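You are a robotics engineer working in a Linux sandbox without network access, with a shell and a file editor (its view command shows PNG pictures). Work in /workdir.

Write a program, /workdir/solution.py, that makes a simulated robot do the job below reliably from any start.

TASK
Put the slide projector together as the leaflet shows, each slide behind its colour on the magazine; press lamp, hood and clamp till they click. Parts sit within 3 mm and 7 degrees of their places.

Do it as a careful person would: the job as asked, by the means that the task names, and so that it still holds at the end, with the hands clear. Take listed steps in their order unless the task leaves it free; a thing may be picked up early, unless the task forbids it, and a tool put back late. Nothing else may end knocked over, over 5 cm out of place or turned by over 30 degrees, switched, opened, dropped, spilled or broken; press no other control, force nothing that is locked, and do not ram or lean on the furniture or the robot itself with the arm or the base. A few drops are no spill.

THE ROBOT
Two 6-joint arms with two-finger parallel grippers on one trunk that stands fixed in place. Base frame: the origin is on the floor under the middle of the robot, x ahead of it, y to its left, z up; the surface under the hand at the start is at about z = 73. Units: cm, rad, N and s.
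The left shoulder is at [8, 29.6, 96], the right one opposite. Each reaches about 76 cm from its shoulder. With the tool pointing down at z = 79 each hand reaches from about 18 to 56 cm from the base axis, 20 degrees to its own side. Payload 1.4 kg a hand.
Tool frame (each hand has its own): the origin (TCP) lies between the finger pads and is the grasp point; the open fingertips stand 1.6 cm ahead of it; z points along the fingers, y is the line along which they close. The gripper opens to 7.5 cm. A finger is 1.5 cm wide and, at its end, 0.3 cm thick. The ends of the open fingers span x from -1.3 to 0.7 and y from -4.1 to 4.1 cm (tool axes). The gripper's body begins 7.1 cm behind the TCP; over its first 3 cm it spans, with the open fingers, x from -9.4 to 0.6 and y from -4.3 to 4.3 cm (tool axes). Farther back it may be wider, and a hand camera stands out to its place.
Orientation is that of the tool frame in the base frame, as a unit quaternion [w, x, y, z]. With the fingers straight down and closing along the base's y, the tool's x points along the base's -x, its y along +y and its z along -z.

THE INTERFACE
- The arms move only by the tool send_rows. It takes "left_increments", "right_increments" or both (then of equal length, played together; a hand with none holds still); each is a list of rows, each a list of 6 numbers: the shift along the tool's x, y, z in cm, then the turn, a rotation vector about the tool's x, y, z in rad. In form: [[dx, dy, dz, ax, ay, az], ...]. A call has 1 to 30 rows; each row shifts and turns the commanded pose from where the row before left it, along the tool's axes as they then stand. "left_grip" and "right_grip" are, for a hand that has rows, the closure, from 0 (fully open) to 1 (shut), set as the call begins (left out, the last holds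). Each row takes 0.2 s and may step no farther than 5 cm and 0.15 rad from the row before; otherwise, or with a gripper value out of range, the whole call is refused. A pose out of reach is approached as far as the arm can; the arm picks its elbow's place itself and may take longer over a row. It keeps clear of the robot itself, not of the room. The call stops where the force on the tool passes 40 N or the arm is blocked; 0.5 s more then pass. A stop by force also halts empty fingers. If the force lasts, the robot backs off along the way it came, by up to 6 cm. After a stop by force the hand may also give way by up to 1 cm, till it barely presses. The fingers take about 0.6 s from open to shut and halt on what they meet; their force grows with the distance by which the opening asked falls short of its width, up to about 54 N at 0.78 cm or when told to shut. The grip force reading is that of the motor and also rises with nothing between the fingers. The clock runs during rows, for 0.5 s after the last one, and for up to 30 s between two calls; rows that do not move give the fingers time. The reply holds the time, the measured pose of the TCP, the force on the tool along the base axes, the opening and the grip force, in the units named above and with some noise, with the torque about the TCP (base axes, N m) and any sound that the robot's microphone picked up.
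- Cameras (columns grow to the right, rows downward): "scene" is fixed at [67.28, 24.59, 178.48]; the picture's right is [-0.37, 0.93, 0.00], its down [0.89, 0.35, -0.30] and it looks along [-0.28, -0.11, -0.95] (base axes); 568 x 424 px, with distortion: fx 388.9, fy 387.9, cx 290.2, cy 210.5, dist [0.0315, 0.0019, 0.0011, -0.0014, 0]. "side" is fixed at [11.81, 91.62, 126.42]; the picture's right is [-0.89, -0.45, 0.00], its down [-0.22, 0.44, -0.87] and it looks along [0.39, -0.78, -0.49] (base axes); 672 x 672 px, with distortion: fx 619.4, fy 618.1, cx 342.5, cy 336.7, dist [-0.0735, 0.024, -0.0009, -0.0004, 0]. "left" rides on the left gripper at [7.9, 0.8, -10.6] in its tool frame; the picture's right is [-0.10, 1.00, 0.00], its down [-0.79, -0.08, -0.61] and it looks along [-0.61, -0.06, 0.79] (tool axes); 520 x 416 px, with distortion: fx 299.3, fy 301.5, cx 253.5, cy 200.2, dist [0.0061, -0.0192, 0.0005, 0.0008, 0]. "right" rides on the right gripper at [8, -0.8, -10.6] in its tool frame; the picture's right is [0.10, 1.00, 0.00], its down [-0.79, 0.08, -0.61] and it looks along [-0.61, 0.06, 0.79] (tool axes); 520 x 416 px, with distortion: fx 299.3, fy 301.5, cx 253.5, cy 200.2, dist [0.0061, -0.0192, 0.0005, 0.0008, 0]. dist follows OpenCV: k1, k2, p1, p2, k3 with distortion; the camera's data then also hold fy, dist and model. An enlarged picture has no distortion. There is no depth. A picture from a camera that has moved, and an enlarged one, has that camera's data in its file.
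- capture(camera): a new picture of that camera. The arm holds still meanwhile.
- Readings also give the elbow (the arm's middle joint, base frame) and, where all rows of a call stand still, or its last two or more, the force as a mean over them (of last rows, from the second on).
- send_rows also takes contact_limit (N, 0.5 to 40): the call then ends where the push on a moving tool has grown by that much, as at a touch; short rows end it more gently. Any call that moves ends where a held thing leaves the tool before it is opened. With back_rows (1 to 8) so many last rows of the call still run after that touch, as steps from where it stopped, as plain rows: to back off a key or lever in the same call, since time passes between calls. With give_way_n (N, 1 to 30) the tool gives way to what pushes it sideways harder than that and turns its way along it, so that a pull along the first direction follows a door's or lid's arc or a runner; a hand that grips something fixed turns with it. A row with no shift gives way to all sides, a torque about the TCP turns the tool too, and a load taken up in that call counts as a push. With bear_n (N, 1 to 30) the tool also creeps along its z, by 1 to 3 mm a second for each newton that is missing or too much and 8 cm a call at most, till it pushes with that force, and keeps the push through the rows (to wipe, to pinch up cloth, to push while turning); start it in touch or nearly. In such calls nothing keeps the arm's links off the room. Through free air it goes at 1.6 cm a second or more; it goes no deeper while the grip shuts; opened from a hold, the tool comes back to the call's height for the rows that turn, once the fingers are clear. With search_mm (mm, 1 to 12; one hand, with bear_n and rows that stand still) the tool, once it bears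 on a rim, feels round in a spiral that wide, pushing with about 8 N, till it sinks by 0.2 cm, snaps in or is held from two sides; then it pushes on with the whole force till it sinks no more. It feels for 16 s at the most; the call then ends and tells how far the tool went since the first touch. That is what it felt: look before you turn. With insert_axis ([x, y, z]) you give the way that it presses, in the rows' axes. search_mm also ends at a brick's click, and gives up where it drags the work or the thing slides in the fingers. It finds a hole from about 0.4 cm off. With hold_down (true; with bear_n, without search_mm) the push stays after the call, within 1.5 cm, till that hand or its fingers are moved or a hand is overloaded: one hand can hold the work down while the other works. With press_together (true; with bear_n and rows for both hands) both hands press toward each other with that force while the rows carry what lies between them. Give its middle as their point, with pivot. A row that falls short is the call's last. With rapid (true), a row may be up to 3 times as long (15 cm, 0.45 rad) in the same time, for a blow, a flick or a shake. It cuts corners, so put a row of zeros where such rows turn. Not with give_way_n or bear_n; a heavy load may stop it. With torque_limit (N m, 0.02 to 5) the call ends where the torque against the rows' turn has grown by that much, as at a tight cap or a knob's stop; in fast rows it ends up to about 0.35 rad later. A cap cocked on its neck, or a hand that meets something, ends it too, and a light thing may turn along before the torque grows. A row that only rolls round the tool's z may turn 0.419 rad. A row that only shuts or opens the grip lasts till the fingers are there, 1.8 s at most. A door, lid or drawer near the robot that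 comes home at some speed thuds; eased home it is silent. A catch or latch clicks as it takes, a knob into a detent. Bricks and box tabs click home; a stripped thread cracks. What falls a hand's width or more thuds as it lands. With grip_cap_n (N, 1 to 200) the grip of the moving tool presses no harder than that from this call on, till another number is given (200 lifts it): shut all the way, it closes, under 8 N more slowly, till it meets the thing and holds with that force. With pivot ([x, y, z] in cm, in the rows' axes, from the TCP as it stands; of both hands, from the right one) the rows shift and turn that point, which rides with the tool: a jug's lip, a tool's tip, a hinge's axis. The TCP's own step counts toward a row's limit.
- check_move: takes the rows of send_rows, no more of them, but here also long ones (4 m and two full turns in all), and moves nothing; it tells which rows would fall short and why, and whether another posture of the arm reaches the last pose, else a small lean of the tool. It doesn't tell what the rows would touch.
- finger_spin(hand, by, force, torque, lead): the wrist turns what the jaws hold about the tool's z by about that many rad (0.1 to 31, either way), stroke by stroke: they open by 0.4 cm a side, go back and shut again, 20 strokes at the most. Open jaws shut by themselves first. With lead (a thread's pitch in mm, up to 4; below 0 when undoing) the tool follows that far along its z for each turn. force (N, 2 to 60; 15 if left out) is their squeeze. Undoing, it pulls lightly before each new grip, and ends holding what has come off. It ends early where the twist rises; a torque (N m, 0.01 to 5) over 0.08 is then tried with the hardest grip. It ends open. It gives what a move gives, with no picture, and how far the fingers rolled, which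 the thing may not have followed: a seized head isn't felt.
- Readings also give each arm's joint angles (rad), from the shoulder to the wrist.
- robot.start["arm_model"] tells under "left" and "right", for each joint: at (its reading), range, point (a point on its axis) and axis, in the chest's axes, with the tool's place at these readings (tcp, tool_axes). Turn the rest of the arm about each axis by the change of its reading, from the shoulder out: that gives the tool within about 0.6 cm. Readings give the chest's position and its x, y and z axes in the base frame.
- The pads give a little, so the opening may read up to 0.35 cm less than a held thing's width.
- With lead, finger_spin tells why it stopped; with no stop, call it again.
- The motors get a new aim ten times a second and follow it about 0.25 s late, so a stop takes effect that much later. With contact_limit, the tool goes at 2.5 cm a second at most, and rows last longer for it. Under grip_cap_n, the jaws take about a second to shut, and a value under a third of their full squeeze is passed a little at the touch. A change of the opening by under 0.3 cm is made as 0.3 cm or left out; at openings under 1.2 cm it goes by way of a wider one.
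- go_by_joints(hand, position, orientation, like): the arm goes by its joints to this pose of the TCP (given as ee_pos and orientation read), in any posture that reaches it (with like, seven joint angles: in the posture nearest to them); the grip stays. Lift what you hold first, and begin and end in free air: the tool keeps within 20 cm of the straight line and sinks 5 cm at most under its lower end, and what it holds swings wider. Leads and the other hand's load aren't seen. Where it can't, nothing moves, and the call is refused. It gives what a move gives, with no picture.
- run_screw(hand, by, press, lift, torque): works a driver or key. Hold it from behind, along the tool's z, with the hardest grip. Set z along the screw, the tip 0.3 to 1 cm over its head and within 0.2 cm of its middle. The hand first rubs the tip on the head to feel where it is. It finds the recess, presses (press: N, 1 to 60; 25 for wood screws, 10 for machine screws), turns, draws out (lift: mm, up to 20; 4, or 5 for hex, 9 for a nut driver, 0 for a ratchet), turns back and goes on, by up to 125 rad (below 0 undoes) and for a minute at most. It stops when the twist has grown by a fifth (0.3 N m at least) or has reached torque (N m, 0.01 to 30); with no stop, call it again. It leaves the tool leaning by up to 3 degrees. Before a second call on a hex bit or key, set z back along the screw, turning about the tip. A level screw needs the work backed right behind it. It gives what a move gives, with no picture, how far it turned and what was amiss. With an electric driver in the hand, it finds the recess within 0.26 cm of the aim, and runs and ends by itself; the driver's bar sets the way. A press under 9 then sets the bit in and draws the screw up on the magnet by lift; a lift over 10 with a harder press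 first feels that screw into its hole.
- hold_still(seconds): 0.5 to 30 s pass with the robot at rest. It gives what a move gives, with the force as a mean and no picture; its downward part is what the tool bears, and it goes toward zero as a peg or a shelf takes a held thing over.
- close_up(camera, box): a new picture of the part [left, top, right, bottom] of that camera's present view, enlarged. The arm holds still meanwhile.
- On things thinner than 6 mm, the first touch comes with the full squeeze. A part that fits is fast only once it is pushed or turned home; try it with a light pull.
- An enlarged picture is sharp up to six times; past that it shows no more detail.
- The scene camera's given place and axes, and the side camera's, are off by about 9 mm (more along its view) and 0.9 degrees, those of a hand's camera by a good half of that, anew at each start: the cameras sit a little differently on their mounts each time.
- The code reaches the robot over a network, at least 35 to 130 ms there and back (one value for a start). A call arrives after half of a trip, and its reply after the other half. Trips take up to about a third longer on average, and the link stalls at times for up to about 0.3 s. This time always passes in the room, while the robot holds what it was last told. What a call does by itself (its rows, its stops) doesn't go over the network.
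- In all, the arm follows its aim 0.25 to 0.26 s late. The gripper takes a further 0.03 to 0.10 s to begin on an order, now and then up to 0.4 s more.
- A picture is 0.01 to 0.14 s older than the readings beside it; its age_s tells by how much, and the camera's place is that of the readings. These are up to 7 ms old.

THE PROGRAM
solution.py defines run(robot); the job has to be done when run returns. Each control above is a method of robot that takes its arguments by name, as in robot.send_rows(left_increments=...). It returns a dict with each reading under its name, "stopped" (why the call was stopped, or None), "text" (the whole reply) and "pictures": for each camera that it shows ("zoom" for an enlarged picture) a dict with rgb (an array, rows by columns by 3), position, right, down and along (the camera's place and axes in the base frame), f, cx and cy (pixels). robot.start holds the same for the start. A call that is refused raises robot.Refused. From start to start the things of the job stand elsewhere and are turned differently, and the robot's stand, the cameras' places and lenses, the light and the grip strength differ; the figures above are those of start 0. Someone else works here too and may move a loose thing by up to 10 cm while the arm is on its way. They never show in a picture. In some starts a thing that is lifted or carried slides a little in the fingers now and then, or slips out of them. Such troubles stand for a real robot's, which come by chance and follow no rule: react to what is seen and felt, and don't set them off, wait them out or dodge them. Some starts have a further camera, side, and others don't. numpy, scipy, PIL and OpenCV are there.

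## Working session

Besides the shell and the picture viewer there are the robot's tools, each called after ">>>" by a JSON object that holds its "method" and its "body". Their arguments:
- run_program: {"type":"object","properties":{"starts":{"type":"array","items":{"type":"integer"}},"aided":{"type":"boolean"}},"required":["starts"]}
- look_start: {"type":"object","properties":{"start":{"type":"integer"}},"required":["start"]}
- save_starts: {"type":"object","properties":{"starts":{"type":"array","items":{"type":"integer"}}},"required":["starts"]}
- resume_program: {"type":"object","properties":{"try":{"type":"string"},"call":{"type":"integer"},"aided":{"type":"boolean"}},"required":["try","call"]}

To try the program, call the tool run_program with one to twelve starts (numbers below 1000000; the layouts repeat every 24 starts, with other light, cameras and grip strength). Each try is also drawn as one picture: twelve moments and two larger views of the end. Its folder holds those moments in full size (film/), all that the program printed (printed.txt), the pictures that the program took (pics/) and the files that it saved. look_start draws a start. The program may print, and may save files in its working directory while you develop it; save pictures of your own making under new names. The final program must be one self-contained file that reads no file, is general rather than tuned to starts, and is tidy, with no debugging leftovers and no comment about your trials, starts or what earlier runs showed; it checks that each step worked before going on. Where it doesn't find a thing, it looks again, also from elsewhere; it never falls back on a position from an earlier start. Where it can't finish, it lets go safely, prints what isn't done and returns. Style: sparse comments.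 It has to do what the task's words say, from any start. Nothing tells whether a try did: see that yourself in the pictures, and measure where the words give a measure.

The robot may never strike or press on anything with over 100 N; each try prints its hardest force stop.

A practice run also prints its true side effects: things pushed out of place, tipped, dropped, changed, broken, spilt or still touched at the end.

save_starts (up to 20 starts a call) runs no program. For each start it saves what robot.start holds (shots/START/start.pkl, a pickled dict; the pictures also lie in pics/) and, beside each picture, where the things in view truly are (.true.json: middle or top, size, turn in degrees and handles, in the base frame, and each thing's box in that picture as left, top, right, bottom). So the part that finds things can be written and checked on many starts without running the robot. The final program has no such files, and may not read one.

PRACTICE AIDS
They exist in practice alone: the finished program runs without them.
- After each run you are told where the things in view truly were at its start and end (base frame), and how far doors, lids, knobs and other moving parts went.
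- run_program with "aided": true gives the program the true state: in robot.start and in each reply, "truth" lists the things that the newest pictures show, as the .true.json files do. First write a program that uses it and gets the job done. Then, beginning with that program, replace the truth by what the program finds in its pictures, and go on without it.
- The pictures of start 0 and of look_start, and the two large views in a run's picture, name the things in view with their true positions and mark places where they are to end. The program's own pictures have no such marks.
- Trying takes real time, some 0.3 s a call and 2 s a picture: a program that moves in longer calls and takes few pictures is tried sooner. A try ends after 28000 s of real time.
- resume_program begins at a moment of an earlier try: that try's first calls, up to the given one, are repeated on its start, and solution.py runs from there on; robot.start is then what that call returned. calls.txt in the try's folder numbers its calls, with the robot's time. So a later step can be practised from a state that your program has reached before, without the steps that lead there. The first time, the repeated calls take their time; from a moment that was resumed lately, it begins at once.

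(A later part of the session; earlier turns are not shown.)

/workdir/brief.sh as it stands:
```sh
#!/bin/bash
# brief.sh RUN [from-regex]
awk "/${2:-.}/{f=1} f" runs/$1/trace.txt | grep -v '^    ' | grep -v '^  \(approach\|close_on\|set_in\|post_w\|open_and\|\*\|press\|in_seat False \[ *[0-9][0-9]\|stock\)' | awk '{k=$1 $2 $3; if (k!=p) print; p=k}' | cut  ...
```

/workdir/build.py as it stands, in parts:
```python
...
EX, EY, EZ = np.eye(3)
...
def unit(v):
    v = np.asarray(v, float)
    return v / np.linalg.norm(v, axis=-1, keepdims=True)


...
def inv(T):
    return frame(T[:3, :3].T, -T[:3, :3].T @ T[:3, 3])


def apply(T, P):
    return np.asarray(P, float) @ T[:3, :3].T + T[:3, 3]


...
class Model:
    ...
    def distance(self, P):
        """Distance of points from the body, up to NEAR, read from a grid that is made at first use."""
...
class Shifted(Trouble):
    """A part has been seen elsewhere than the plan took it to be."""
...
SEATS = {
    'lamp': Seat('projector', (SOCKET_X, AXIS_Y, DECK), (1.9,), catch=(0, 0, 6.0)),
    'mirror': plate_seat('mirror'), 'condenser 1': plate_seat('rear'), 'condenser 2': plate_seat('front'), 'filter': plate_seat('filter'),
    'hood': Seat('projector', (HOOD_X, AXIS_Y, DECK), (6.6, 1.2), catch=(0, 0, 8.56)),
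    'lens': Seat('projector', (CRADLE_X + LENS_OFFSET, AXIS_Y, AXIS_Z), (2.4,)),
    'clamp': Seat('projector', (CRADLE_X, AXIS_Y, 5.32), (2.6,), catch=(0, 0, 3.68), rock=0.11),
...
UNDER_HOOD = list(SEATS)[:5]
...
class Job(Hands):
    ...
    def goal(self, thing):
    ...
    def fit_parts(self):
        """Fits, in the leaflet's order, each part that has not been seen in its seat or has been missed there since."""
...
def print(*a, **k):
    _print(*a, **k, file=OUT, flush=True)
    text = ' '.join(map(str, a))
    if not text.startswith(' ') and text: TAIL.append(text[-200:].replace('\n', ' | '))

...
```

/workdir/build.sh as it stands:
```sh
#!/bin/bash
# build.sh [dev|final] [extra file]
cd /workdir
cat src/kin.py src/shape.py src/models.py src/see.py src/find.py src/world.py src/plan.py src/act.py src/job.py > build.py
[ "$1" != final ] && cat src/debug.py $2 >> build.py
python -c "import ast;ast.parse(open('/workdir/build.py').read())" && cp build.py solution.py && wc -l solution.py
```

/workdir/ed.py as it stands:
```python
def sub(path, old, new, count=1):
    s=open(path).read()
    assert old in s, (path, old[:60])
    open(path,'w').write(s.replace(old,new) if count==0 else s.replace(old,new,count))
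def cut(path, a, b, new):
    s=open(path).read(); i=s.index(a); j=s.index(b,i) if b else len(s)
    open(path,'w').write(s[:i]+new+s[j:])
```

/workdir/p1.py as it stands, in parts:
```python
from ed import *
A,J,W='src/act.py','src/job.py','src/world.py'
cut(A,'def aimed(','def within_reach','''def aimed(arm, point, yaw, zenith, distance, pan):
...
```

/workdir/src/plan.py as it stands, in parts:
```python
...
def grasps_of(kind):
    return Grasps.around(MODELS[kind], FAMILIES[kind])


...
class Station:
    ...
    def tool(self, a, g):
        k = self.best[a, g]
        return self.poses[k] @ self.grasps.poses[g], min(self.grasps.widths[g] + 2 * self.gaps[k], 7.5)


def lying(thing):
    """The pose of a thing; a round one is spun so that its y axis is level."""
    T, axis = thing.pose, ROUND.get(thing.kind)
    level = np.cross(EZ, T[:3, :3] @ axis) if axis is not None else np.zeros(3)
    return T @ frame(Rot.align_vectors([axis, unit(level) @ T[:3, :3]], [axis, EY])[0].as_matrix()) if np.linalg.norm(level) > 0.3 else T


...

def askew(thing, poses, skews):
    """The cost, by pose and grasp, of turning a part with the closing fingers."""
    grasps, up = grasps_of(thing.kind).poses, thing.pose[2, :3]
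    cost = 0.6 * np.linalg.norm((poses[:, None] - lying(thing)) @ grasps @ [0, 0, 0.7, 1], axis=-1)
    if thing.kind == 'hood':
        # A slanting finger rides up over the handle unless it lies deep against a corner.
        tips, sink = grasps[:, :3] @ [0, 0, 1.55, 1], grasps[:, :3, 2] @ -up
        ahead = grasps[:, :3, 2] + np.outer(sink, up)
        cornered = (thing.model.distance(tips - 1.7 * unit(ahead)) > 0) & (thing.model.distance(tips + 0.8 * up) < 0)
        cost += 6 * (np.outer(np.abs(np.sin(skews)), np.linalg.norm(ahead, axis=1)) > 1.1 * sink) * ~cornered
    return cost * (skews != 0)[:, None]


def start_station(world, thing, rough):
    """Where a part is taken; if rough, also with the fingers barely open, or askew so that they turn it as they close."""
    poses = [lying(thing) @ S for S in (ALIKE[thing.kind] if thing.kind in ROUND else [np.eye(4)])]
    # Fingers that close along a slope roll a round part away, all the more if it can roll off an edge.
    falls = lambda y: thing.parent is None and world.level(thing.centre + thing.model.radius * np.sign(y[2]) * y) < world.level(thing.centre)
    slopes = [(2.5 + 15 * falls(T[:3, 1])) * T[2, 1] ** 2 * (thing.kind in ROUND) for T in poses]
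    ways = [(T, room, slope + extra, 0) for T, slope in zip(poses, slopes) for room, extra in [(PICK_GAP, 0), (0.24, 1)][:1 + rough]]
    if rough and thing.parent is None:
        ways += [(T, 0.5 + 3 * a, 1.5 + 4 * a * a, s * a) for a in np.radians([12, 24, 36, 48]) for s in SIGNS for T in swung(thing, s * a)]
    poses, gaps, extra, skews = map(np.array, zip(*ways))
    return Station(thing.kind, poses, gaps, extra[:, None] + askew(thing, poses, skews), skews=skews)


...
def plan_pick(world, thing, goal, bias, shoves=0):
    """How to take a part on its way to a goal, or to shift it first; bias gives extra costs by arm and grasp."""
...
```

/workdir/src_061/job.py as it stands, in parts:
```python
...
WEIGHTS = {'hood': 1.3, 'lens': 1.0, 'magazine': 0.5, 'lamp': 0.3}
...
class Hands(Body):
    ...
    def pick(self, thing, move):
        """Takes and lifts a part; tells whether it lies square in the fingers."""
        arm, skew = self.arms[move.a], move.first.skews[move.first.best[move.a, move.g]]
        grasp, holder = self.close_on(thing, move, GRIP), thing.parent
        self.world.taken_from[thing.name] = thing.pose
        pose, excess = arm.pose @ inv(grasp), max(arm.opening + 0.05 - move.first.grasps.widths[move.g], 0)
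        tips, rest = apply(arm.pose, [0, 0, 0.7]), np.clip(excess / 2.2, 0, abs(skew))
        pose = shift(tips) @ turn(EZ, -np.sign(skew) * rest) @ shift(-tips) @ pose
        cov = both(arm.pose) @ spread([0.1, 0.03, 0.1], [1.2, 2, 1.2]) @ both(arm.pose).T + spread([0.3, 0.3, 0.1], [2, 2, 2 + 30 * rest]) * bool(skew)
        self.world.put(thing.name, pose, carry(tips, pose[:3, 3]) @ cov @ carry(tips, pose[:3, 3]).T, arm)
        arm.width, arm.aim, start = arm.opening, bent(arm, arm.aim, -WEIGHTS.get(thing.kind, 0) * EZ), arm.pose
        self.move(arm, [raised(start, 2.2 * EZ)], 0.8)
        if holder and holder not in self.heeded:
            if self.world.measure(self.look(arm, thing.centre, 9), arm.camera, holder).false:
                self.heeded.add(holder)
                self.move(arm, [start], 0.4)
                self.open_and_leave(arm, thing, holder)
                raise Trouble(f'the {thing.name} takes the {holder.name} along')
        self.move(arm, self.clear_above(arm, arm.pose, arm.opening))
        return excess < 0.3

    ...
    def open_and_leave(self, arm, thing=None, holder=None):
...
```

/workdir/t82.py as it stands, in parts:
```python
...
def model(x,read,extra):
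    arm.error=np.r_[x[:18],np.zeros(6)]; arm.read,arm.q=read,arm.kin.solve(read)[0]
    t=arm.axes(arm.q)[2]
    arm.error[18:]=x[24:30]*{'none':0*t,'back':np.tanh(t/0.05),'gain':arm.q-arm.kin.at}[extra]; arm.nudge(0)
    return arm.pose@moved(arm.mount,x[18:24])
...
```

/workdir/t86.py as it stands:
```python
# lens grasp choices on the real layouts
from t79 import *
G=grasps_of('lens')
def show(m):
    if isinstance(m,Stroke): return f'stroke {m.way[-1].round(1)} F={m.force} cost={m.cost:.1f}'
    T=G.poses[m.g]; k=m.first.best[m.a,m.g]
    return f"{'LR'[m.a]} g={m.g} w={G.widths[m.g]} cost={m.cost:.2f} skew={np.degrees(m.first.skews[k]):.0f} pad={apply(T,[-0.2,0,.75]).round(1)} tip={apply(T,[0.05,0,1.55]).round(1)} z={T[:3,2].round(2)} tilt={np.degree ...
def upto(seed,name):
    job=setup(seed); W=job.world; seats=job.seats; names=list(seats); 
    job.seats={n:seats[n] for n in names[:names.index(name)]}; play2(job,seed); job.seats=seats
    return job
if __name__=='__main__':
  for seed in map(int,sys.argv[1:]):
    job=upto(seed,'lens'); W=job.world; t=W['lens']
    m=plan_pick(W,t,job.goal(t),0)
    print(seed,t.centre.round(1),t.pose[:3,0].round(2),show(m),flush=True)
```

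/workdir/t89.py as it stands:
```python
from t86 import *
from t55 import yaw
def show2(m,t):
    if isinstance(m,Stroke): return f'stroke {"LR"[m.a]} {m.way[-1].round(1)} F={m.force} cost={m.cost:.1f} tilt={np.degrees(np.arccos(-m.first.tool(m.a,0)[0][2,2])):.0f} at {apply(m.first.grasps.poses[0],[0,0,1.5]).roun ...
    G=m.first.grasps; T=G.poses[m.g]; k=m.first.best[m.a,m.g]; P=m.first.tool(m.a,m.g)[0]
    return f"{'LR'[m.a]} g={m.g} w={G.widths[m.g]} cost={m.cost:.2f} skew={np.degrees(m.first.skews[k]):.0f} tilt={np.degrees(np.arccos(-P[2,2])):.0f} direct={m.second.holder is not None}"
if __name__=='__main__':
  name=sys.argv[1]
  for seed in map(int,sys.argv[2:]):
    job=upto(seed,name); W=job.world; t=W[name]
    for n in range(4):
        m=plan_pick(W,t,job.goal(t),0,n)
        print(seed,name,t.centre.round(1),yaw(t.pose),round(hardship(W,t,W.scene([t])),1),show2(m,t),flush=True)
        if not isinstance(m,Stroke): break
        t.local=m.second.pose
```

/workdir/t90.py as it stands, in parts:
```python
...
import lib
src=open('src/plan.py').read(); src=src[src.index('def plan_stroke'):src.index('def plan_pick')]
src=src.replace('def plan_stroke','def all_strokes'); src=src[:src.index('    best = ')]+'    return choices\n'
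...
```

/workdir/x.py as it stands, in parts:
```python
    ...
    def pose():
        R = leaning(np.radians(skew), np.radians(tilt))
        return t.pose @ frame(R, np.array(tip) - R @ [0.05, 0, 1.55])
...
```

```bash
cd /workdir && cat src/debug.py; cat t88.py; cat t79.py; cat v/t88_old.txt | head -40
```

```text
# ---- development only ----
import pickle, time, traceback
np.set_printoptions(precision=2, suppress=True, linewidth=200)

_print, OUT, TAIL = print, open('trace.txt', 'w'), []
def print(*a, **k):
    _print(*a, **k, file=OUT, flush=True)
    text = ' '.join(map(str, a))
    if not text.startswith(' ') and text: TAIL.append(text[-200:].replace('\n', ' | '))

class Logged:
    def __init__(self, robot):
        self.robot, self.start, self.Refused, self.n, self.last = robot, robot.start, robot.Refused, 0, robot.start
        self.add('start', {}, robot.start)
    def add(self, name, args, r):
        d = {k: v for k, v in r.items() if k != 'pictures'}
        d['pictures'] = {c: {k: v for k, v in p.items() if k != 'rgb'} for c, p in r.get('pictures', {}).items()}
        if not REPLAY:
            with open('log.pkl', 'ab') as f:
                pickle.dump((name, args, d), f)
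    def __getattr__(self, name):
        def call(**k):
            self.n += 1
            r = getattr(self.robot, name)(**k)
            self.add(name, k, r); self.last = r if 'clock' in r else self.last
            if name == 'send_rows':
                h = 'left' if 'left_increments' in k else 'right'
                extra = [l[:230] for l in r['text'].split('\n') if not l.startswith(('left_', 'right_', 'clock', 'chest', 'left joints allow', 'right joints allow'))]
                print(f"    #{self.n} t={r['clock']} {h[0]} n={len(k[h + '_increments'])} {r[h + '_ee_pos']} F{r[h + '_wrist_force']} op={r[h + '_opening']}/{r[h + '_grasp_force']}", r['stopped'] or '', *extra)
            return r
        return call

def traced(cls, name, show, after=None):
    plain = getattr(cls, name)
    def wrapper(self, *a, **k):
        text = show(self, *a, **k)
        if text: print(text)
        out = plain(self, *a, **k)
        if after: print(after(self, out, *a, **k))
        return out
    setattr(cls, name, wrapper)

_confirm = World.confirm
def confirm(self, view, camera, thing, suspect=False):
    before, rel = thing.local, inv(camera.pose) @ thing.pose
    r = _confirm(self, view, camera, thing, suspect)
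    d = difference(inv(camera.pose) @ thing.pose, rel)
    print(f"{'  *' if suspect else '   '}{thing.name[:9]}{'' if r.good else '?' if r.fair else '!!'} {r.support:.2f}/{r.count}/c{r.cost:.0f} d={np.linalg.norm(d[:3]):.2f},{np.degrees(np.linalg.norm(d[3:])):.1f}", end='\n' if suspect else ';')
    return r
World.confirm = confirm
def note_view(self, view):
    if not REPLAY:
        with open('views.pkl', 'ab') as f:
            pickle.dump((LOG.n, view.pose, {n: t.pose for n, t in self.things.items()}, [(a.pose, a.opening) for a in self.arms]), f)
_observe = World.observe
def observe(self, view, camera, focus=None):
    print(f'    @{LOG.n} {camera.parent.side[0] if camera.parent else "top"}', end='')
    r = _observe(self, view, camera, focus)
    if not focus: print()
    note_view(self, view)
    return r
World.observe = observe
_stock = World.take_stock
def take_stock(self, survey, fitted=()):
    before = {n: t.centre for n, t in self.things.items()}
    print(f'  stock @{LOG.n}')
    _stock(self, survey, fitted)
    note_view(self, survey.view)
    if not REPLAY: cv2.imwrite(f'stock{LOG.n}.jpg', survey.view.rgb[:, :, ::-1]); pickle.dump((survey.view.f, survey.view.c), open(f'stock{LOG.n}.pkl', 'wb'))
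    news = [f'{n}{t.centre.round(1)}' for n, t in self.things.items() if before and (n not in before or np.linalg.norm(before[n] - t.centre) > 1)]
    print(('' if before else ' ') + 'found', *news, 'missing', [n for n in (*SEATS, *LABELS, 'projector', 'slide tray', 'optics tray', 'leaflet') if n not in self.things])
World.take_stock = take_stock
def shown(plan):
    def wrapper(world, thing, *a):
        t = time.process_time(); m = plan(world, thing, *a)
        tilt = lambda st: np.degrees(np.arccos(-st.tool(m.a, m.g)[0][2, 2])) if hasattr(st, 'best') and np.isfinite(m.cost) else 0
        if isinstance(m, Stroke): print(f'  plan stroke {"LR"[m.a]} {m.way[-1]} F={m.force} tilt {tilt(m.first):.0f} cost={m.cost:.2f} {time.process_time() - t:.1f}s'); return m
        k = m.first.best[m.a, m.g] if hasattr(m.first, 'best') else 0
        print(f"  {plan.__name__} {'LR'[m.a]} g={m.g} w={m.first.grasps.widths[m.g]:.2f} cost={m.cost:.2f} skew={np.degrees(m.first.skews[k]):.0f} tilts {tilt(m.first):.0f}>{tilt(m.second):.0f}", '' if not a or m.second is a[0] else f'via {m.second.poses[0][:3, 3]} up {m.second.poses[0][2, :3]}', f'{time.process_time() - t:.1f}s')
        return m
    return wrapper
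plan_pick, plan_place, plan_haul = map(shown, (plan_pick, plan_place, plan_haul))
for _n in ('approach', 'close_on', 'open_and_leave', 'post_witness', 'set_in', 'search', 'finish'):
    traced(Job, _n, lambda self, *a, _n=_n, **k: f'  {_n} (call {LOG.n})')
traced(Job, 'shove', lambda self, t, m: f'shove {t.name} F={m.force} {t.centre.round(1)} to {m.second.centre.round(1)} by {np.degrees(difference(m.second.pose, t.pose)[5]):.0f}')
traced(Job, 'press', lambda self, *a: '  press', lambda self, out, t, c: f'  clicked {out}' if out else f'no click {t.name}')
traced(Job, 'in_seat', lambda self, *a: '', lambda self, out, t, p=0: f'  in_seat {out} {self.misfit(t)} {(inv(self.world[self.seats[t.name].holder].pose) @ t.pose)[:3, 3]}')
traced(Job, 'read_labels', lambda self, *a: '  labels', lambda self, out, *a: f'  labels {list(self.seats)[9:]}')
def _new_part(self, name):
    before, self.part = getattr(self, 'part', None), name
    return f' == {name} (call {LOG.n}, t={LOG.last["clock"]})' * (before != name)
traced(Job, 'advance', _new_part)
traced(Job, 'post_witness', lambda *a: '', lambda self, out, *a: '  witness ok' if out else 'NO WITNESS')
_feel = Body.feel
def feel(self, arm, T):
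    _feel(self, arm, T)
    if self.load(arm): print('    feel left', (arm.pose - T)[:3, 3])
Body.feel = feel
_bear = Body.bear
def bear(self, arm, T, force, *a):
    _bear(self, arm, T, force, *a)
    print('    bear', (arm.pose - T)[:3, 3], np.degrees(difference(arm.pose, T)[3:]).round(1))
Body.bear = bear

_run, REPLAY = run, False
def run(robot):
    global LOG
    LOG = Logged(robot)
    try:
        _run(LOG)
    except Exception:
        print(traceback.format_exc())
    print(f'cpu {time.process_time():.0f} calls {LOG.n}')
    OUT.close()
    _print(*TAIL[:-3][:8], *TAIL[-3:], sep='\n')
from t86 import *
def show2(m):
    if isinstance(m,Stroke): return f'stroke {m.way[-1].round(1)} F={m.force} cost={m.cost:.1f}'
    G=m.first.grasps; T=G.poses[m.g]; k=m.first.best[m.a,m.g]; P=m.first.tool(m.a,m.g)[0]
    return f"{'LR'[m.a]} g={m.g} w={G.widths[m.g]} cost={m.cost:.2f} skew={np.degrees(m.first.skews[k]):.0f} tip={apply(T,[0.05,0,1.55]).round(1)} tilt={np.degrees(np.arccos(-P[2,2])):.0f} twist={np.degrees(np.arcsin(P[2,1])):.0f} direct={m.second.holder is not None}"
for seed in map(int,sys.argv[1:]):
    for name in ('lamp','lens'):
        job=upto(seed,name); W=job.world; t=W[name]
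        if name=='lens':
            if seed%24==18: t.local=raised(t.local,0.4*EZ)
            if abs(t.pose[1,0])>0.995: continue
        elif abs(t.pose[2,2])>0.9: continue
        if name=='lamp':
            step=plan_pull(W,job.done,lambda: plan_pick(W,t,job.goal(t),0).cost)
            if step is not None: W['projector'].local=raised(W['projector'].local,step)
        print(seed,name,t.centre.round(1),show2(plan_pick(W,t,job.goal(t),0)),flush=True)
# t79.py seeds : offline job with plan_place and noise on the real layouts (layout = seed % 24)
from t53 import *
def jog(T,c,rng,a,b): return shift(c+[*rng.normal(0,a,2),0])@turn(EZ,np.radians(rng.normal(0,b)))@shift(-c)@T
def setup(seed):
    s=seed%24; job=Job(type('R',(),{'start':startof(s)})); W=job.world; W.outline=DET[s][1]
    for n,T in DET[s][0].items(): W.put(n,T,spread(.1,1))
    for n in ('mirror','filter',*LABELS): W[n].parent=Place(np.eye(4))
    job.seats|={c:Seat('magazine',(SLIDE_SLOTS[k],0,2.875),(2.7,)) for k,c in enumerate('green red white blue yellow purple orange'.split())}
    return job
def play2(job,seed,log=lambda *a:0):
    W=job.world; line=''; rng=np.random.default_rng(seed)
    for n in job.seats:
        t=W[n]; out=''; shoves=0
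        for _ in range(10):
            plan=lambda: plan_pick(W,t,job.goal(t),0,shoves)
            step=plan_pull(W,job.done,lambda: plan().cost) if job.pulls<4 or np.isinf(plan().cost) else None
            if step is not None:
                job.pulls+=1; p=W['projector']; T=raised(p.local,step*rng.uniform(0.8,1.02)); p.local=jog(T,T[:3,3],rng,0.3,3); out+=f'pull{step[:2].astype(int)},'*(job.pulls>1)
            goal=job.goal(t); m=plan_pick(W,t,goal,0,shoves)
            if isinstance(m,Stroke): out+=f'drag{m.force:.0f}N{np.linalg.norm(m.way[-1]):.0f},'; t.local=m.second.pose; shoves+=1; continue
            if not np.isfinite(m.cost): out+='NOWAY'+('s' if np.isinf(m.first.cost.min()) else '')+('g' if np.isinf(goal.cost.min()) else ''); break
            arm=W.arms[m.a]; T=m.first.tool(m.a,m.g)[0]; arm.set(T); arm.opening=arm.width=m.first.grasps.widths[m.g]-0.06
            W.put(n,arm.pose@shift(rng.normal(0,.08),0,rng.normal(0,.08))@turn(EY,rng.normal(0,.02))@inv(m.first.grasps.poses[m.g]),spread(.1,1),arm)
            goal2=job.goal(t); m2=plan_place(W,t,goal2,True); log(n,m,m2,goal,goal2)
            out+=f"{'lr'[m.a]}{m.cost:.0f}{'!'*(m.second is goal and m2.second is not goal2)},"
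            if not np.isfinite(m2.cost): out+='NOPLACE'; break
            if m2.second is goal2: break
            T=m2.second.poses[m2.second.best[m2.a,m2.g]]
            W.put(n,T if m2.second.holder else jog(T,apply(T,t.model.centre),rng,0.15,2),spread(.1,1),m2.second.holder)
        else: out+='LONG'
        if out.count(',')>2 or re.search('[A-Z!p]',out): line+=f' {n[:4]}:{out}'
        W.put(n,W[job.seats[n].holder].pose@job.seats[n].pose,spread(.1,1),W[job.seats[n].holder]); job.done.add(n)
    return line
if __name__=='__main__':
    for seed in map(int,sys.argv[1:]):
        t0=time.time(); print(seed,f'({seed%24})',play2(setup(seed),seed),f'{time.time()-t0:.0f}s',flush=True)
0 lamp [61.6 29.6 74.2] L g=438 w=2.2 cost=5.61 skew=0 tip=[-0.4  0.   2.8] tilt=21 twist=-0 direct=False
1 lamp [48.3 29.7 74.7] L g=300 w=2.2 cost=1.45 skew=0 tip=[0.7 0.  4.1] tilt=47 twist=10 direct=True
1 lens [58.4 -4.  74.9] R g=196 w=3.82 cost=0.93 skew=0 tip=[-0.7  0.  -0.4] tilt=30 twist=0 direct=True
2 lamp [29.8  4.7 74.3] R g=96 w=2.2 cost=3.83 skew=0 tip=[0.8 0.  3.4] tilt=3 twist=-0 direct=False
3 lamp [47.4 30.4 74.7] L g=1 w=2.2 cost=4.59 skew=0 tip=[0.8 0.  2.4] tilt=1 twist=-0 direct=False
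3 lens [59.1 -5.  75. ] R g=196 w=3.82 cost=1.22 skew=0 tip=[-0.7  0.  -0.4] tilt=29 twist=-0 direct=True
4 lamp [49.6 25.  74.8] L g=97 w=2.2 cost=4.60 skew=0 tip=[0.8 0.  3. ] tilt=2 twist=-0 direct=False
4 lens [ 66.7 -13.3  75.6] R g=315 w=4.36 cost=2.21 skew=0 tip=[ 2.4  0.  -0.8] tilt=37 twist=20 direct=True
5 lamp [56.  27.  74.9] L g=95 w=2.2 cost=5.01 skew=0 tip=[0.8 0.  2.5] tilt=8 twist=-0 direct=False
6 lamp [58.  24.7 74.9] L g=486 w=2.2 cost=4.66 skew=0 tip=[0.4 0.  3. ] tilt=25 twist=-0 direct=False
7 lamp [50.  29.4 75.1] L g=291 w=2.2 cost=4.62 skew=0 tip=[0.8 0.  4.1] tilt=8 twist=0 direct=False
8 lamp [36.3 13.6 74.3] L g=105 w=2.2 cost=1.09 skew=0 tip=[0.6 0.  2.6] tilt=32 twist=-0 direct=True
9 lamp [52.  35.5 74.9] L g=682 w=2.2 cost=2.56 skew=0 tip=[0.4 0.  4.2] tilt=37 twist=10 direct=True
10 lamp [52.1 35.3 74.8] L g=392 w=2.2 cost=5.65 skew=0 tip=[0.4 0.  2.4] tilt=27 twist=0 direct=False
10 lens [ 62.4 -10.4  75.9] R g=315 w=4.36 cost=1.66 skew=0 tip=[ 2.4  0.  -0.8] tilt=38 twist=0 direct=True
11 lamp [50.4 22.3 75.1] L g=50 w=2.2 cost=4.64 skew=0 tip=[-0.8  0.   2.5] tilt=6 twist=-0 direct=False
12 lamp [47.  27.4 74.7] L g=536 w=2.2 cost=5.59 skew=0 tip=[-0.4  0.   3.4] tilt=26 twist=10 direct=False
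12 lens [57.8 -8.3 75.1] L g=394 w=4.36 cost=3.55 skew=0 tip=[ 2.9  0.  -0.4] tilt=43 twist=-30 direct=True
13 lamp [58.4 14.3 74.3] L g=530 w=2.2 cost=4.83 skew=0 tip=[-0.4  0.   3.3] tilt=11 twist=10 direct=False
13 lens [ 64.4 -10.   75.3] R g=151 w=3.82 cost=2.01 skew=0 tip=[-0.8  0.  -0.4] tilt=32 twist=10 direct=True
14 lamp [46.4 21.6 75.1] L g=421 w=2.2 cost=3.43 skew=0 tip=[-0.3  0.   2.3] tilt=58 twist=40 direct=True
14 lens [ 65.  -17.9  76.1] R g=63 w=3.82 cost=6.94 skew=0 tip=[-0.7  0.   0.8] tilt=33 twist=-10 direct=False
15 lamp [40.7 25.9 74.7] L g=96 w=2.2 cost=4.26 skew=0 tip=[0.8 0.  3.4] tilt=0 twist=-0 direct=False
15 lens [ 53.4 -11.7  75.2] L g=186 w=3.82 cost=1.91 skew=0 tip=[-0.3  0.  -0.4] tilt=38 twist=-0 direct=True
16 lamp [58.  15.4 74.1] L g=575 w=2.2 cost=4.72 skew=0 tip=[0.4 0.  3.3] tilt=14 twist=-10 direct=False
17 lamp [35.5 27.2 74. ] L g=0 w=2.2 cost=4.05 skew=0 tip=[0.8 0.  2.8] tilt=1 twist=-0 direct=False
18 lamp [52.2 35.2 74.7] L g=522 w=2.2 cost=2.48 skew=0 tip=[-0.4  0.   3. ] tilt=25 twist=-10 direct=True
18 lens [67.4 -3.8 76. ] R g=407 w=4.36 cost=3.42 skew=0 tip=[ 2.5  0.  -0.4] tilt=44 twist=40 direct=True
19 lamp [51.9 19.1 74. ] L g=890 w=6.0 cost=6.36 skew=0 tip=[-0.4 -0.1  3. ] tilt=3 twist=-2 direct=False
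20 lamp [57.1 16.  74.1] L g=51 w=2.2 cost=4.75 skew=0 tip=[-0.8  0.   3. ] tilt=9 twist=0 direct=False
21 lamp [54.2 24.  75.3] L g=442 w=2.2 cost=8.22 skew=0 tip=[-0.4  0.   2.9] tilt=37 twist=10 direct=False
22 lamp [51.5 25.7 74.6] L g=793 w=6.0 cost=5.60 skew=0 tip=[-0.8 -0.2  3. ] tilt=2 twist=-2 direct=False
22 lens [77.7 -7.5 75.2] stroke [-1.4 -7.9  0. ] F=3.5 cost=11.4
```

```bash
cd /workdir && export OMP_NUM_THREADS=1 OPENBLAS_NUM_THREADS=1 && python - <<'E'
from ed import *
cut('src/plan.py','def askew(','def start_station','''def askew(thing, poses, skews):
    """The cost, by pose and grasp, of turning a part with the closing fingers."""
    grasps, up = grasps_of(thing.kind).poses, thing.pose[2, :3]
    cost = 0.6 * np.linalg.norm((poses[:, None] - lying(thing)) @ grasps @ [0, 0, 0.7, 1], axis=-1)
    if thing.kind == 'hood':
        # A slanting finger rides up over the handle unless it lies deep against a corner.
        tips, sink = grasps[:, :3] @ [0, 0, 1.55, 1], grasps[:, :3, 2] @ -up
        ahead = grasps[:, :3, 2] + np.outer(sink + 1e-6, up)
        cornered = (thing.model.distance(tips - 1.7 * unit(ahead)) > 0) & (thing.model.distance(tips + 0.8 * up) < 0)
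        cost += 6 * (np.outer(np.abs(np.sin(skews)), np.linalg.norm(ahead, axis=1)) > 1.1 * sink) * ~cornered
    return cost * (skews != 0)[:, None]


''')
sub('src/job.py','''-WEIGHTS.get(thing.kind, 0) * EZ), arm.pose
''','''-WEIGHTS.get(thing.kind, 0) * EZ), arm.pose
        if thing.kind == 'hood' and abs(skew) > 0.7:
            self.open_and_leave(arm, thing)
            raise Shifted('the hood has been turned, for a better hold')
''')
E
(timeout 560 python t89.py hood 16 18 21 23 > v/t89_a.txt 2>&1 &) ; timeout 560 python t88.py 0 1 2 3 4 5 6 7 8 9 10 11 12 13 14 15 16 17 18 19 20 21 22 23 > v/t88_new.txt 2>&1; diff v/t88_old.txt v/t88_new.txt; cat v/t89_a.txt
```

```text
8c8
< 4 lens [ 66.7 -13.3  75.6] R g=315 w=4.36 cost=2.21 skew=0 tip=[ 2.4  0.  -0.8] tilt=37 twist=20 direct=True
---
> 4 lens [ 66.7 -13.3  75.6] R g=315 w=4.36 cost=2.67 skew=0 tip=[ 2.4  0.  -0.8] tilt=33 twist=10 direct=True
28c28
< 18 lens [67.4 -3.8 76. ] R g=407 w=4.36 cost=3.42 skew=0 tip=[ 2.5  0.  -0.4] tilt=44 twist=40 direct=True
---
> 18 lens [67.4 -3.8 76. ] L g=415 w=4.36 cost=8.05 skew=0 tip=[ 2.3  0.  -0.3] tilt=52 twist=10 direct=False
16 hood [65.4 31.5 78. ] -98.0 7.9 L g=516 w=2.9 cost=9.00 skew=-36 tilt=52 direct=False
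18 hood [70.7 46.2 77.4] 103.0 11.4 L g=9 w=2.9 cost=12.43 skew=-48 tilt=53 direct=False
21 hood [62.  28.5 78.4] -103.0 4.9 L g=633 w=2.9 cost=4.84 skew=36 tilt=45 direct=True
23 hood [66.5 38.1 77.9] 93.0 8.2 L g=303 w=2.9 cost=5.70 skew=36 tilt=60 direct=True
```

```bash
cd /workdir && export OMP_NUM_THREADS=1 OPENBLAS_NUM_THREADS=1 && cat d4.py && python resume.py 061_start306 200 d4.py && ./brief.sh 061_start306 '== filter' | head -20
```

```text
def go(self):
    self.done = set(UNDER_HOOD)
    self.locate('projector')
    w = self.world
    for name in UNDER_HOOD:
        if name in w.things: w.forget(w[name])
        w.put(name, w['projector'].pose @ SEATS[name].pose, spread(0.05, 1), w['projector'])
    for arm in self.arms:
        self.get_bearings(arm)
    self.seats = {n: SEATS[n] for n in [*UNDER_HOOD, 'hood']}
    self.fit_parts()
Job.assemble = go
TRIES = 6
_move = Body.move
def move(self, arm, poses, *a, **k):
    _move(self, arm, poses, *a, **k)
    if k.get('steady'): print('    steady off', (arm.pose - poses[-1])[:3, 3].round(2), 'spare,free', np.round(arm.solve(poses[-1])[1:], 2), 'dq', np.degrees(arm.q - arm.solve(poses[-1])[0]).round(2))
Body.move = move
_run2 = run
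def run(robot):
    robot.start['pictures'] = {c: robot.capture(camera=c)['pictures'][c] for c in ('left', 'right', 'scene')}
    _run2(robot)
2889 solution.py
 == filter (call 173, t=372.8)
  plan_pick L g=216 w=0.40 cost=0.11 skew=0 tilts 0>0  0.4s
  plan_place L g=0 w=0.35 cost=0.00 skew=0 tilts 0>0  0.3s
  witness ok
  in_seat True [0.02 0.01 0.33] [-2.8   3.98  6.29]
 == hood (call 200, t=420.8)
  plan_pick L g=561 w=2.90 cost=8.71 skew=-48 tilts 60>60  1.1s
the fingers did not close on the hood
found hood[73.1 44.4 77.5] missing []
  plan stroke L [-10.   0.   0.] F=5.5 tilt 55 cost=6.59 1.7s
shove hood F=5.5 [72.9 44.1 78. ] to [64.4 44.6 78. ] by -15
found hood[73.4 44.2 77.6] missing []
  plan stroke L [-10.   0.   0.] F=5.5 tilt 60 cost=6.77 1.6s
shove hood F=5.5 [73.4 44.1 77.8] to [64.9 44.6 77.8] by -15
found missing ['hood']
  search (call 272)
the hood is nowhere to be seen
  finish (call 313)
Not done: hood, lens, clamp, magazine, red, orange, yellow, green, blue, purple, white
cpu 91 calls 314
```

```bash
cd /workdir && export OMP_NUM_THREADS=1 OPENBLAS_NUM_THREADS=1 && cat > d6.py <<'E'
def go(self):
    self.seats = {n: SEATS[n] for n in [*UNDER_HOOD, 'hood']}
    self.fit_parts()
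E
python resume.py 061_start306 200 d6.py
```

```text
2869 solution.py
```

>>> {"method": "resume_program", "body": {"try": "061_start306", "call": 200}}

```text
start 306: the program ran to its end; ended at 614 s after 79 calls; force stops 0; side effects: none; picture: runs/063_start306/film.png
truly, at the start (base frame, cm): slide projector middle [54.3, 16.0, 77.8], turned -92.0 degrees; lamp mirror middle [45.3, 51.1, 76.3], turned -87.0 degrees; condenser middle [59.8, 40.7, 76.3], turned 156.0 degrees; heat filter middle [46.0, 36.1, 76.3], turned -87.0 degrees; condenser middle [55.2, 58.7, 73.7], turned -128.0 degrees; projection lens middle [67.2, -3.8, 76.0], turned 114.0 degrees; slide magazine middle [52.6, -11.9, 75.1], turned -96.0 degrees; green slide middle [42.7, -10.6, 76.3], turned -96.0 degrees; red slide middle [43.6, -1.7, 76.3], turned -96.0 degrees; white slide middle [41.8, -19.6, 76.3], turned -96.0 degrees; blue slide middle [42.4, -13.6, 76.3], turned -96.0 degrees; yellow slide middle [43.0, -7.6, 76.3], turned -96.0 degrees; purple slide middle [42.1, -16.6, 76.3], turned -96.0 degrees; orange slide middle [43.3, -4.6, 76.3], turned -96.0 degrees; projector lamp middle [52.1, 35.1, 74.9], turned -16.0 degrees; lamp hood middle [70.4, 46.1, 78.1], turned 103.0 degrees
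truly, at the end (base frame, cm): slide projector middle [45.1, 15.1, 77.8], turned -90.0 degrees; lamp mirror middle [49.1, 26.1, 79.3], turned -90.0 degrees; condenser middle [49.1, 20.1, 79.3], turned 90.0 degrees; heat filter middle [49.1, 17.9, 79.3], turned -91.0 degrees; condenser middle [49.0, 15.7, 79.3], turned 89.0 degrees; projection lens middle [67.2, -3.8, 76.0], turned 114.0 degrees; slide magazine middle [52.6, -11.9, 75.1], turned -96.0 degrees; green slide middle [42.7, -10.6, 76.3], turned -96.0 degrees; red slide middle [43.6, -1.7, 76.3], turned -96.0 degrees; white slide middle [41.8, -19.6, 76.3], turned -96.0 degrees; blue slide middle [42.4, -13.6, 76.3], turned -96.0 degrees; yellow slide middle [43.0, -7.6, 76.3], turned -96.0 degrees; purple slide middle [42.1, -16.6, 76.3], turned -96.0 degrees; orange slide middle [43.3, -4.6, 76.3], turned -96.0 degrees; projector lamp middle [49.1, 23.2, 79.0], turned -151.0 degrees; lamp hood middle [49.1, 20.9, 80.3], turned -90.0 degrees
the fingers did not close on the hood
found hood[70.2 48.  78. ] missing []
Not done: lens, clamp, magazine, red, orange, yellow, green, blue, purple, white
cpu 26 calls 79
```

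```bash
cd /workdir && head -60 runs/063_start306/trace.txt | cut -c1-200; ./brief.sh 063_start306
```

```text
 == hood (call 0, t=0)
  in_seat False [ 33.16   2.15 167.47] [-31.09  25.3    0.84]
  plan_pick L g=9 w=2.90 cost=9.29 skew=-48 tilts 53>52  1.9s
  approach (call 0)
  plan_pick L g=9 w=2.90 cost=9.29 skew=-48 tilts 53>52  0.9s
    #1 t=427.8 l n=14 [66.44, 40.38, 86.45] F[-0.9, -0.5, 0.2] op=7.45/0.1 
    #2 t=430.6 l n=11 [48.17, 39.73, 99.62] F[2.0, 1.0, 0.0] op=7.45/0.0 
    @3 l   optics tr 0.86/157/c0 d=0.13,0.1;  *hood 0.78/613/c1 d=0.03,0.0
  plan_pick L g=9 w=2.90 cost=8.79 skew=-48 tilts 53>52  0.9s
  close_on (call 3)
    #4 t=434.8 l n=11 [66.28, 40.75, 86.54] F[-4.3, 0.7, 0.0] op=7.45/0.0 
    #5 t=438.6 l n=16 [67.05, 41.42, 84.45] F[-0.2, 0.6, -0.6] op=7.45/0.0 
    @6 l   optics tr 0.80/76/c0 d=0.04,0.0;  *hood 0.83/711/c0 d=0.08,0.1
    #7 t=443.9 l n=21 [67.76, 42.44, 81.59] F[-0.9, 0.2, 0.8] op=7.45/0.1 
    #8 t=447.3 l n=2 [67.71, 42.27, 81.63] F[0.7, -0.2, -0.4] op=0.0/25.9 
    #9 t=448.7 l n=2 [67.6, 42.27, 81.5] F[0.5, 0.2, 1.1] op=7.48/0.2 
the fingers did not close on the hood
    #10 t=449.5 l n=1 [67.45, 42.19, 81.24] F[0.1, 0.4, 0.3] op=7.48/0.1 
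    #11 t=451.6 l n=7 [66.16, 40.51, 85.4] F[2.1, -0.6, -0.1] op=7.48/0.0 
    #12 t=456.4 l n=21 [13.65, 59.4, 101.0] F[1.5, 1.3, -0.5] op=7.48/0.0 
    #13 t=461.7 r n=23 [14.22, -59.77, 100.63] F[0.8, 0.8, -0.3] op=7.51/0.1 
  stock @20
  *slide tra 0.70/439/c0 d=0.02,0.0
  *optics tr 0.65/485/c3 d=0.07,0.1
  *projector 0.49/900/c0 d=0.01,0.0
found hood[70.2 48.  78. ] missing []
  in_seat False [ 34.43   2.28 172.24] [-33.4   24.44   0.7 ]
  plan_pick L g=561 w=2.90 cost=7.55 skew=-36 tilts 60>60  1.2s
  approach (call 20)
  plan_pick L g=561 w=2.90 cost=7.55 skew=-36 tilts 60>60  1.2s
    #21 t=478.1 l n=21 [67.52, 46.62, 86.38] F[-1.7, -0.4, 1.0] op=7.48/0.0 
    #22 t=481.4 l n=12 [47.47, 41.11, 99.46] F[2.8, 1.2, 2.2] op=7.48/0.1 
    @23 l   optics tr 0.86/140/c1 d=0.20,0.3;  *hood 0.78/608/c1 d=0.18,0.4
  plan_pick L g=561 w=2.90 cost=7.04 skew=-36 tilts 60>60  1.1s
  close_on (call 23)
    #24 t=486.0 l n=12 [67.51, 46.59, 86.55] F[-4.7, -0.6, -0.2] op=7.48/0.1 
    #25 t=489.8 l n=16 [68.09, 47.4, 84.36] F[-0.5, -0.3, 0.5] op=7.48/0.0 
    @26 l  *hood 0.79/471/c1 d=0.14,0.4
    #27 t=494.9 l n=20 [68.89, 48.51, 82.32] F[-4.6, -0.2, 0.7] op=7.48/0.1 
    #28 t=498.3 l n=14 [68.75, 48.8, 81.87] F[-2.0, -0.4, -0.1] op=7.48/0.0 
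    #29 t=500.9 l n=2 [68.91, 48.85, 82.18] F[0.7, 0.0, 1.2] op=2.96/28.3 
    #30 t=502.6 l n=5 [68.7, 48.85, 84.37] F[3.2, 0.8, -1.3] op=2.96/28.2 
    #31 t=505.1 l n=8 [66.14, 48.29, 92.89] F[4.6, 0.7, -0.8] op=2.96/28.0 
    @32 l  *hood 0.47/219/c5 d=0.85,5.1
  plan_place L g=0 w=2.96 cost=1.12 skew=0 tilts 0>62  0.0s
  set_in (call 32)
    #33 t=512.2 l n=30 [52.1, 26.81, 94.14] F[-1.8, 0.9, -1.8] op=2.96/28.1 
    #34 t=514.5 l n=8 [49.9, 21.77, 92.67] F[0.3, 0.7, -0.9] op=2.96/28.7 
  post_witness (call 34)
    #35 t=520.1 r n=24 [29.67, -0.8, 104.36] F[-0.3, -0.5, 0.0] op=7.51/0.1 
  witness ok
    @36 l   lens 0.72/55/c0 d=0.13,0.2;  *hood 0.48/219/c0 d=0.04,0.3
    @37 r   projector 0.58/638/c0 d=0.06,0.1;   optics tr 0.62/297/c0 d=0.03,0.0;  *hood 0.81/692/c6 d=0.21,2.4
    #38 t=522.1 l n=2 [49.71, 21.51, 92.51] F[-0.9, -0.3, -1.1] op=2.96/28.0 
    #39 t=525.9 l n=16 [49.78, 21.44, 91.4] F[0.1, 0.4, -1.3] op=2.96/28.1 
    @40 l   lens 0.69/79/c0 d=0.01,0.1;  *hood 0.62/219/c5 d=0.03,0.3
    @41 r   projector 0.59/646/c0 d=0.02,0.0;   optics tr 0.63/290/c0 d=0.02,0.0;  *hood 0.81/692/c2 d=0.06,0.2
    #42 t=530.2 l n=14 [49.7, 21.36, 91.38] F[0.0, -0.9, -1.2] op=2.96/28.6 
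    #43 t=533.7 l n=14 [49.72, 21.35, 91.61] F[-0.9, -0.1, -1.1] op=2.96/28.1 
    #44 t=537.1 l n=14 [49.56, 21.32, 91.23] F[0.1, 0.5, -1.9] op=2.96/28.2 
 == hood (call 0, t=0)
  plan_pick L g=9 w=2.90 cost=9.29 skew=-48 tilts 53>52  1.9s
the fingers did not close on the hood
found hood[70.2 48.  78. ] missing []
  plan_pick L g=561 w=2.90 cost=7.55 skew=-36 tilts 60>60  1.2s
  plan_place L g=0 w=2.96 cost=1.12 skew=0 tilts 0>62  0.0s
  witness ok
  in_seat True [0.08 0.13 0.28] [-5.77  3.98  3.13]
  witness ok
  clicked True
  in_seat True [0.11 0.03 1.09] [-5.8   3.98  3.03]
  finish (call 77)
Not done: lens, clamp, magazine, red, orange, yellow, green, blue, purple, white
cpu 26 calls 79
```

```bash
cd /workdir && export OMP_NUM_THREADS=1 OPENBLAS_NUM_THREADS=1 && grep -v '^    @' runs/062_start306/trace.txt | cut -c1-200 | head -50; grep -n "hood" src/models.py; cat > t92.py <<'E'
from t86 import *
job=upto(18,'hood'); W=job.world; t=W['hood']
m=plan_pick(W,t,job.goal(t),0,0)
T,op=m.first.tool(m.a,m.g)
print('tip in hood',apply(inv(t.pose)@T,[0.05,0,1.55]).round(2),'grasp tip',apply(m.first.grasps.poses[m.g],[0.05,0,1.55]).round(2),op, T[:3,3])
st=m.first; G=st.grasps
c=st.cost[0]+G.costs
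for g in np.argsort(c)[:14]:
    T,op=st.tool(0,g)
    print(g,round(c[g],2),np.degrees(st.skews[st.best[0,g]]).round(),'tilt',np.degrees(np.arccos(-T[2,2])).round(),'tip in hood',apply(inv(t.pose)@T,[0.05,0,1.55]).round(2),'grasp tip',apply(G.poses[g],[0.05,0,1.55]).round(2))
E
python t92.py
```

```text
    #1 t=424.9 l n=11 [47.95, 39.62, 99.52] F[2.4, 0.5, 1.8] op=7.45/0.0 
hood [71.1 45.7 78.1] 102.0 [0. 0. 1.] spare (np.float64(0.8118865343042501), np.float64(0.5508317849724184)) clear [0.3] [1.61]
    #3 t=428.3 l n=12 [69.02, 41.9, 86.5] F[4.8, 0.6, -0.5] op=7.45/0.0 
    #4 t=432.2 l n=16 [69.63, 42.42, 84.09] F[-5.1, 0.1, 1.3] op=7.45/0.1 
    #6 t=437.5 l n=21 [70.57, 43.58, 81.98] F[-1.9, -0.2, -0.1] op=7.45/0.0 
    #7 t=440.9 l n=14 [70.43, 43.52, 81.64] F[3.4, 0.4, -1.4] op=7.45/0.1 
off [-0.05 -0.04 -0.11]
    #8 t=443.4 l n=2 [70.23, 43.62, 81.8] F[-1.4, -0.4, 1.3] op=3.07/27.6 
opening 3.07 [-0.24  0.07  0.04]
    #9 t=444.4 l n=2 [70.34, 43.61, 82.03] F[-1.4, -0.2, 1.4] op=3.65/0.1 
    #10 t=445.6 l n=2 [70.35, 43.67, 81.95] F[-5.4, -0.3, 0.2] op=2.99/28.1 
opening 2.99 [-0.14  0.12  0.2 ]
    #12 t=446.9 l n=2 [70.46, 43.63, 82.09] F[-2.2, -0.7, 0.7] op=4.99/0.0 
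    #13 t=448.5 l n=5 [69.1, 41.69, 85.75] F[2.5, 0.6, -0.2] op=4.99/0.1 
    #14 t=453.6 l n=22 [13.7, 59.61, 100.98] F[0.0, 1.8, 0.3] op=4.99/0.0 
    #15 t=458.9 r n=23 [14.21, -59.78, 100.57] F[0.1, 0.2, 0.3] op=7.51/0.1 
  stock @22
  *slide tra 0.70/439/c0 d=0.02,0.0
  *optics tr 0.64/512/c1 d=0.04,0.0
  *projector 0.49/900/c0 d=0.01,0.0
found hood[73.9 47.4 77.6] missing []
    #23 t=472.1 l n=16 [46.29, 54.45, 93.02] F[-1.4, -0.5, -0.1] op=7.51/0.1 
hood [73.7 47.2 77.9] 57.0 tip at [-3.9  0.1  7.6]
Not done: hood, lens, clamp, magazine, red, orange, yellow, green, blue, purple, white
cpu 11 calls 24
13:LONG = ('hood', 'lens', 'magazine')
81:def hood_model():
129:    'projector': projector_model(), 'magazine': magazine_model(), 'lens': lens_model(), 'hood': hood_model(),
tip in hood [-2.46  2.72  7.31] grasp tip [-3.62  0.    7.36] 7.5 [67.997 42.203 81.488]
9 8.19 -48.0 tilt 53.0 tip in hood [-2.46  2.72  7.31] grasp tip [-3.62  0.    7.36]
276 8.22 -48.0 tilt 53.0 tip in hood [-2.55  2.82  7.72] grasp tip [-3.74  0.    7.78]
241 8.47 -48.0 tilt 53.0 tip in hood [-2.54  2.82  7.37] grasp tip [-3.74  0.    7.43]
346 12.29 -48.0 tilt 68.0 tip in hood [-2.92 -0.45  7.89] grasp tip [-2.58  0.    7.88]
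47 12.34 -48.0 tilt 68.0 tip in hood [-2.76 -0.63  7.53] grasp tip [-2.36  0.    7.51]
7 12.51 -48.0 tilt 68.0 tip in hood [-3.5   0.19  7.51] grasp tip [-3.46  0.    7.51]
311 12.61 -48.0 tilt 68.0 tip in hood [-2.91 -0.46  7.54] grasp tip [-2.58  0.    7.53]
193 12.66 48.0 tilt 67.0 tip in hood [0.29 0.27 7.51] grasp tip [0.36 0.   7.51]
232 12.67 48.0 tilt 67.0 tip in hood [1.64 0.1  7.51] grasp tip [1.56 0.   7.51]
589 12.68 48.0 tilt 67.0 tip in hood [0.45 0.44 7.87] grasp tip [0.58 0.   7.88]
659 12.68 48.0 tilt 67.0 tip in hood [1.8  0.27 7.87] grasp tip [1.78 0.   7.88]
274 12.7 -48.0 tilt 68.0 tip in hood [-3.65  0.36  7.87] grasp tip [-3.68  0.    7.88]
518 12.75 48.0 tilt 67.0 tip in hood [-0.56 -0.68  7.89] grasp tip [-0.92  0.    7.88]
553 12.82 48.0 tilt 67.0 tip in hood [ 0.99 -0.63  7.54] grasp tip [0.58 0.   7.53]
```

```bash
cd /workdir && sed -n 1,20p src/models.py; sed -n 78,95p src/models.py; grep -n "^def " src/shape.py; cat t86.py
```

```text
COLOURS = {
    'unknown': (100, 100, 100), 'glass': (100, 100, 100), 'table': (62, 78, 66), 'wood': (134, 110, 75),
    'deck': (93, 97, 97), 'dark': (47, 47, 45), 'finger': (56, 55, 52), 'china': (178, 174, 157),
    'cream': (151, 146, 125), 'beige': (129, 116, 87), 'steel': (134, 133, 123), 'brass': (133, 105, 44),
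    'bulb': (141, 138, 124), 'scarlet': (133, 63, 54), 'filter': (70, 109, 74), 'paper': (194, 188, 168),
    'red': (143, 64, 53), 'orange': (174, 105, 57), 'yellow': (175, 149, 61), 'green': (70, 105, 68),
    'blue': (59, 78, 115), 'purple': (89, 64, 105), 'white': (172, 168, 154)}
PAINTS = {name: k for k, name in enumerate(COLOURS)}
LABELS = ('red', 'orange', 'yellow', 'green', 'blue', 'purple', 'white')
PLATES = ('mirror', 'filter', 'condenser', *LABELS)
LONG = ('hood', 'lens', 'magazine')
SIGNS = (-1, 1)
DECK, AXIS_Y, AXIS_Z, BOARD = 3.0, 4.0, 6.3, 0.8
SLOTS = {'mirror': (-11.0, 0.38), 'rear': (-5.0, 0.48), 'filter': (-2.8, 0.28), 'front': (-0.6, 0.48)}
SOCKET_X, HOOD_X, GATE_X, CRADLE_X, WELL = -8.1, -5.7, 2.6, 8.4, (1.0, -4.8)
OPTICS_HOLDERS = ((-7.5, 0.38), (-2.5, 0.48), (2.5, 0.48), (7.5, 0.28))
SLIDE_HOLDERS = tuple((3.0 * k, 0.23) for k in range(-3, 4))
SLIDE_SLOTS = 1.5 * np.arange(-3, 4)
                  disc(2.17, 1.7, 'dark', 0, height=2.15), disc(2.21, 2.46, 'scarlet', 0, height=0.31)])


def hood_model():
    vents = [box(x - 0.114, x + 0.114, s * 3.69, s * 3.7, 2.32, 5.33, 'dark') for s in SIGNS for x in -5.12 + 0.702 * np.arange(9)]
    walls = [box(*span, 0, 6.8, 'cream') for s in SIGNS for span in ((-6.6, 6.6, s * 3.44, s * 3.69), (s * 6.35, s * 6.6, -3.44, 3.44))]
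    roof = [box(-6.35, 6.35, -3.44, 3.44, *layer) for layer in ((6.55, 6.6, 'unknown'), (6.6, 6.8, 'cream', 'none'))]
    handle = rounded(-4.72, 2.86, -1.45, 1.45, 6.8, 8.56, 0.17, 0.17, 'dark', foot=False)
    return Model([*walls, *roof, handle, disc(1.89, 6.34, 'glass', 0, (0, 3.3), 0.27), *vents])


def lamp_model():
    return Model([lathe([(0, 0.63), (0.15, 0.8), (1.69, 0.8)], 'brass'),
                  lathe([(1.69, 0.82), (2.08, 1.1), (5.02, 1.1)], 'bulb', edges='outline'),
                  lathe([(5.02, 1.09), (5.34, 1.09), (5.66, 0.92), (6.0, 0.66)], 'dark', edges='outline'), disc(1.092, 5.02, 'dark')])


def clamp_model():
6:def bunched(P):
37:def lift(outline, z, axis=2):
42:def rectangle(x0, x1, y0, y1, radius=0.0, steps=4):
51:def circle(radius, centre=(0, 0), n=24):
56:def prism(outline, lo, hi, paint, axis=2, edges='all'):
60:def box(x0, x1, y0, y1, z0, z1, paint, edges='all'):
64:def bevelled(x0, x1, y0, y1, z0, z1, depth, cuts, paint):
71:def rounded(x0, x1, y0, y1, z0, z1, corner, fillet, paint, foot=True, steps=3):
78:def lathe(profile, paint, axis=2, centre=(0, 0), edges='all'):
131:def cast(origin, rays, scene):
# lens grasp choices on the real layouts
from t79 import *
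G=grasps_of('lens')
def show(m):
    if isinstance(m,Stroke): return f'stroke {m.way[-1].round(1)} F={m.force} cost={m.cost:.1f}'
    T=G.poses[m.g]; k=m.first.best[m.a,m.g]
    return f"{'LR'[m.a]} g={m.g} w={G.widths[m.g]} cost={m.cost:.2f} skew={np.degrees(m.first.skews[k]):.0f} pad={apply(T,[-0.2,0,.75]).round(1)} tip={apply(T,[0.05,0,1.55]).round(1)} z={T[:3,2].round(2)} tilt={np.degrees(np.arccos(-m.first.tool(m.a,m.g)[0][2,2])):.0f} direct={m.second.holder is not None}"
def upto(seed,name):
    job=setup(seed); W=job.world; seats=job.seats; names=list(seats); 
    job.seats={n:seats[n] for n in names[:names.index(name)]}; play2(job,seed); job.seats=seats
    return job
if __name__=='__main__':
  for seed in map(int,sys.argv[1:]):
    job=upto(seed,'lens'); W=job.world; t=W['lens']
    m=plan_pick(W,t,job.goal(t),0)
    print(seed,t.centre.round(1),t.pose[:3,0].round(2),show(m),flush=True)
```

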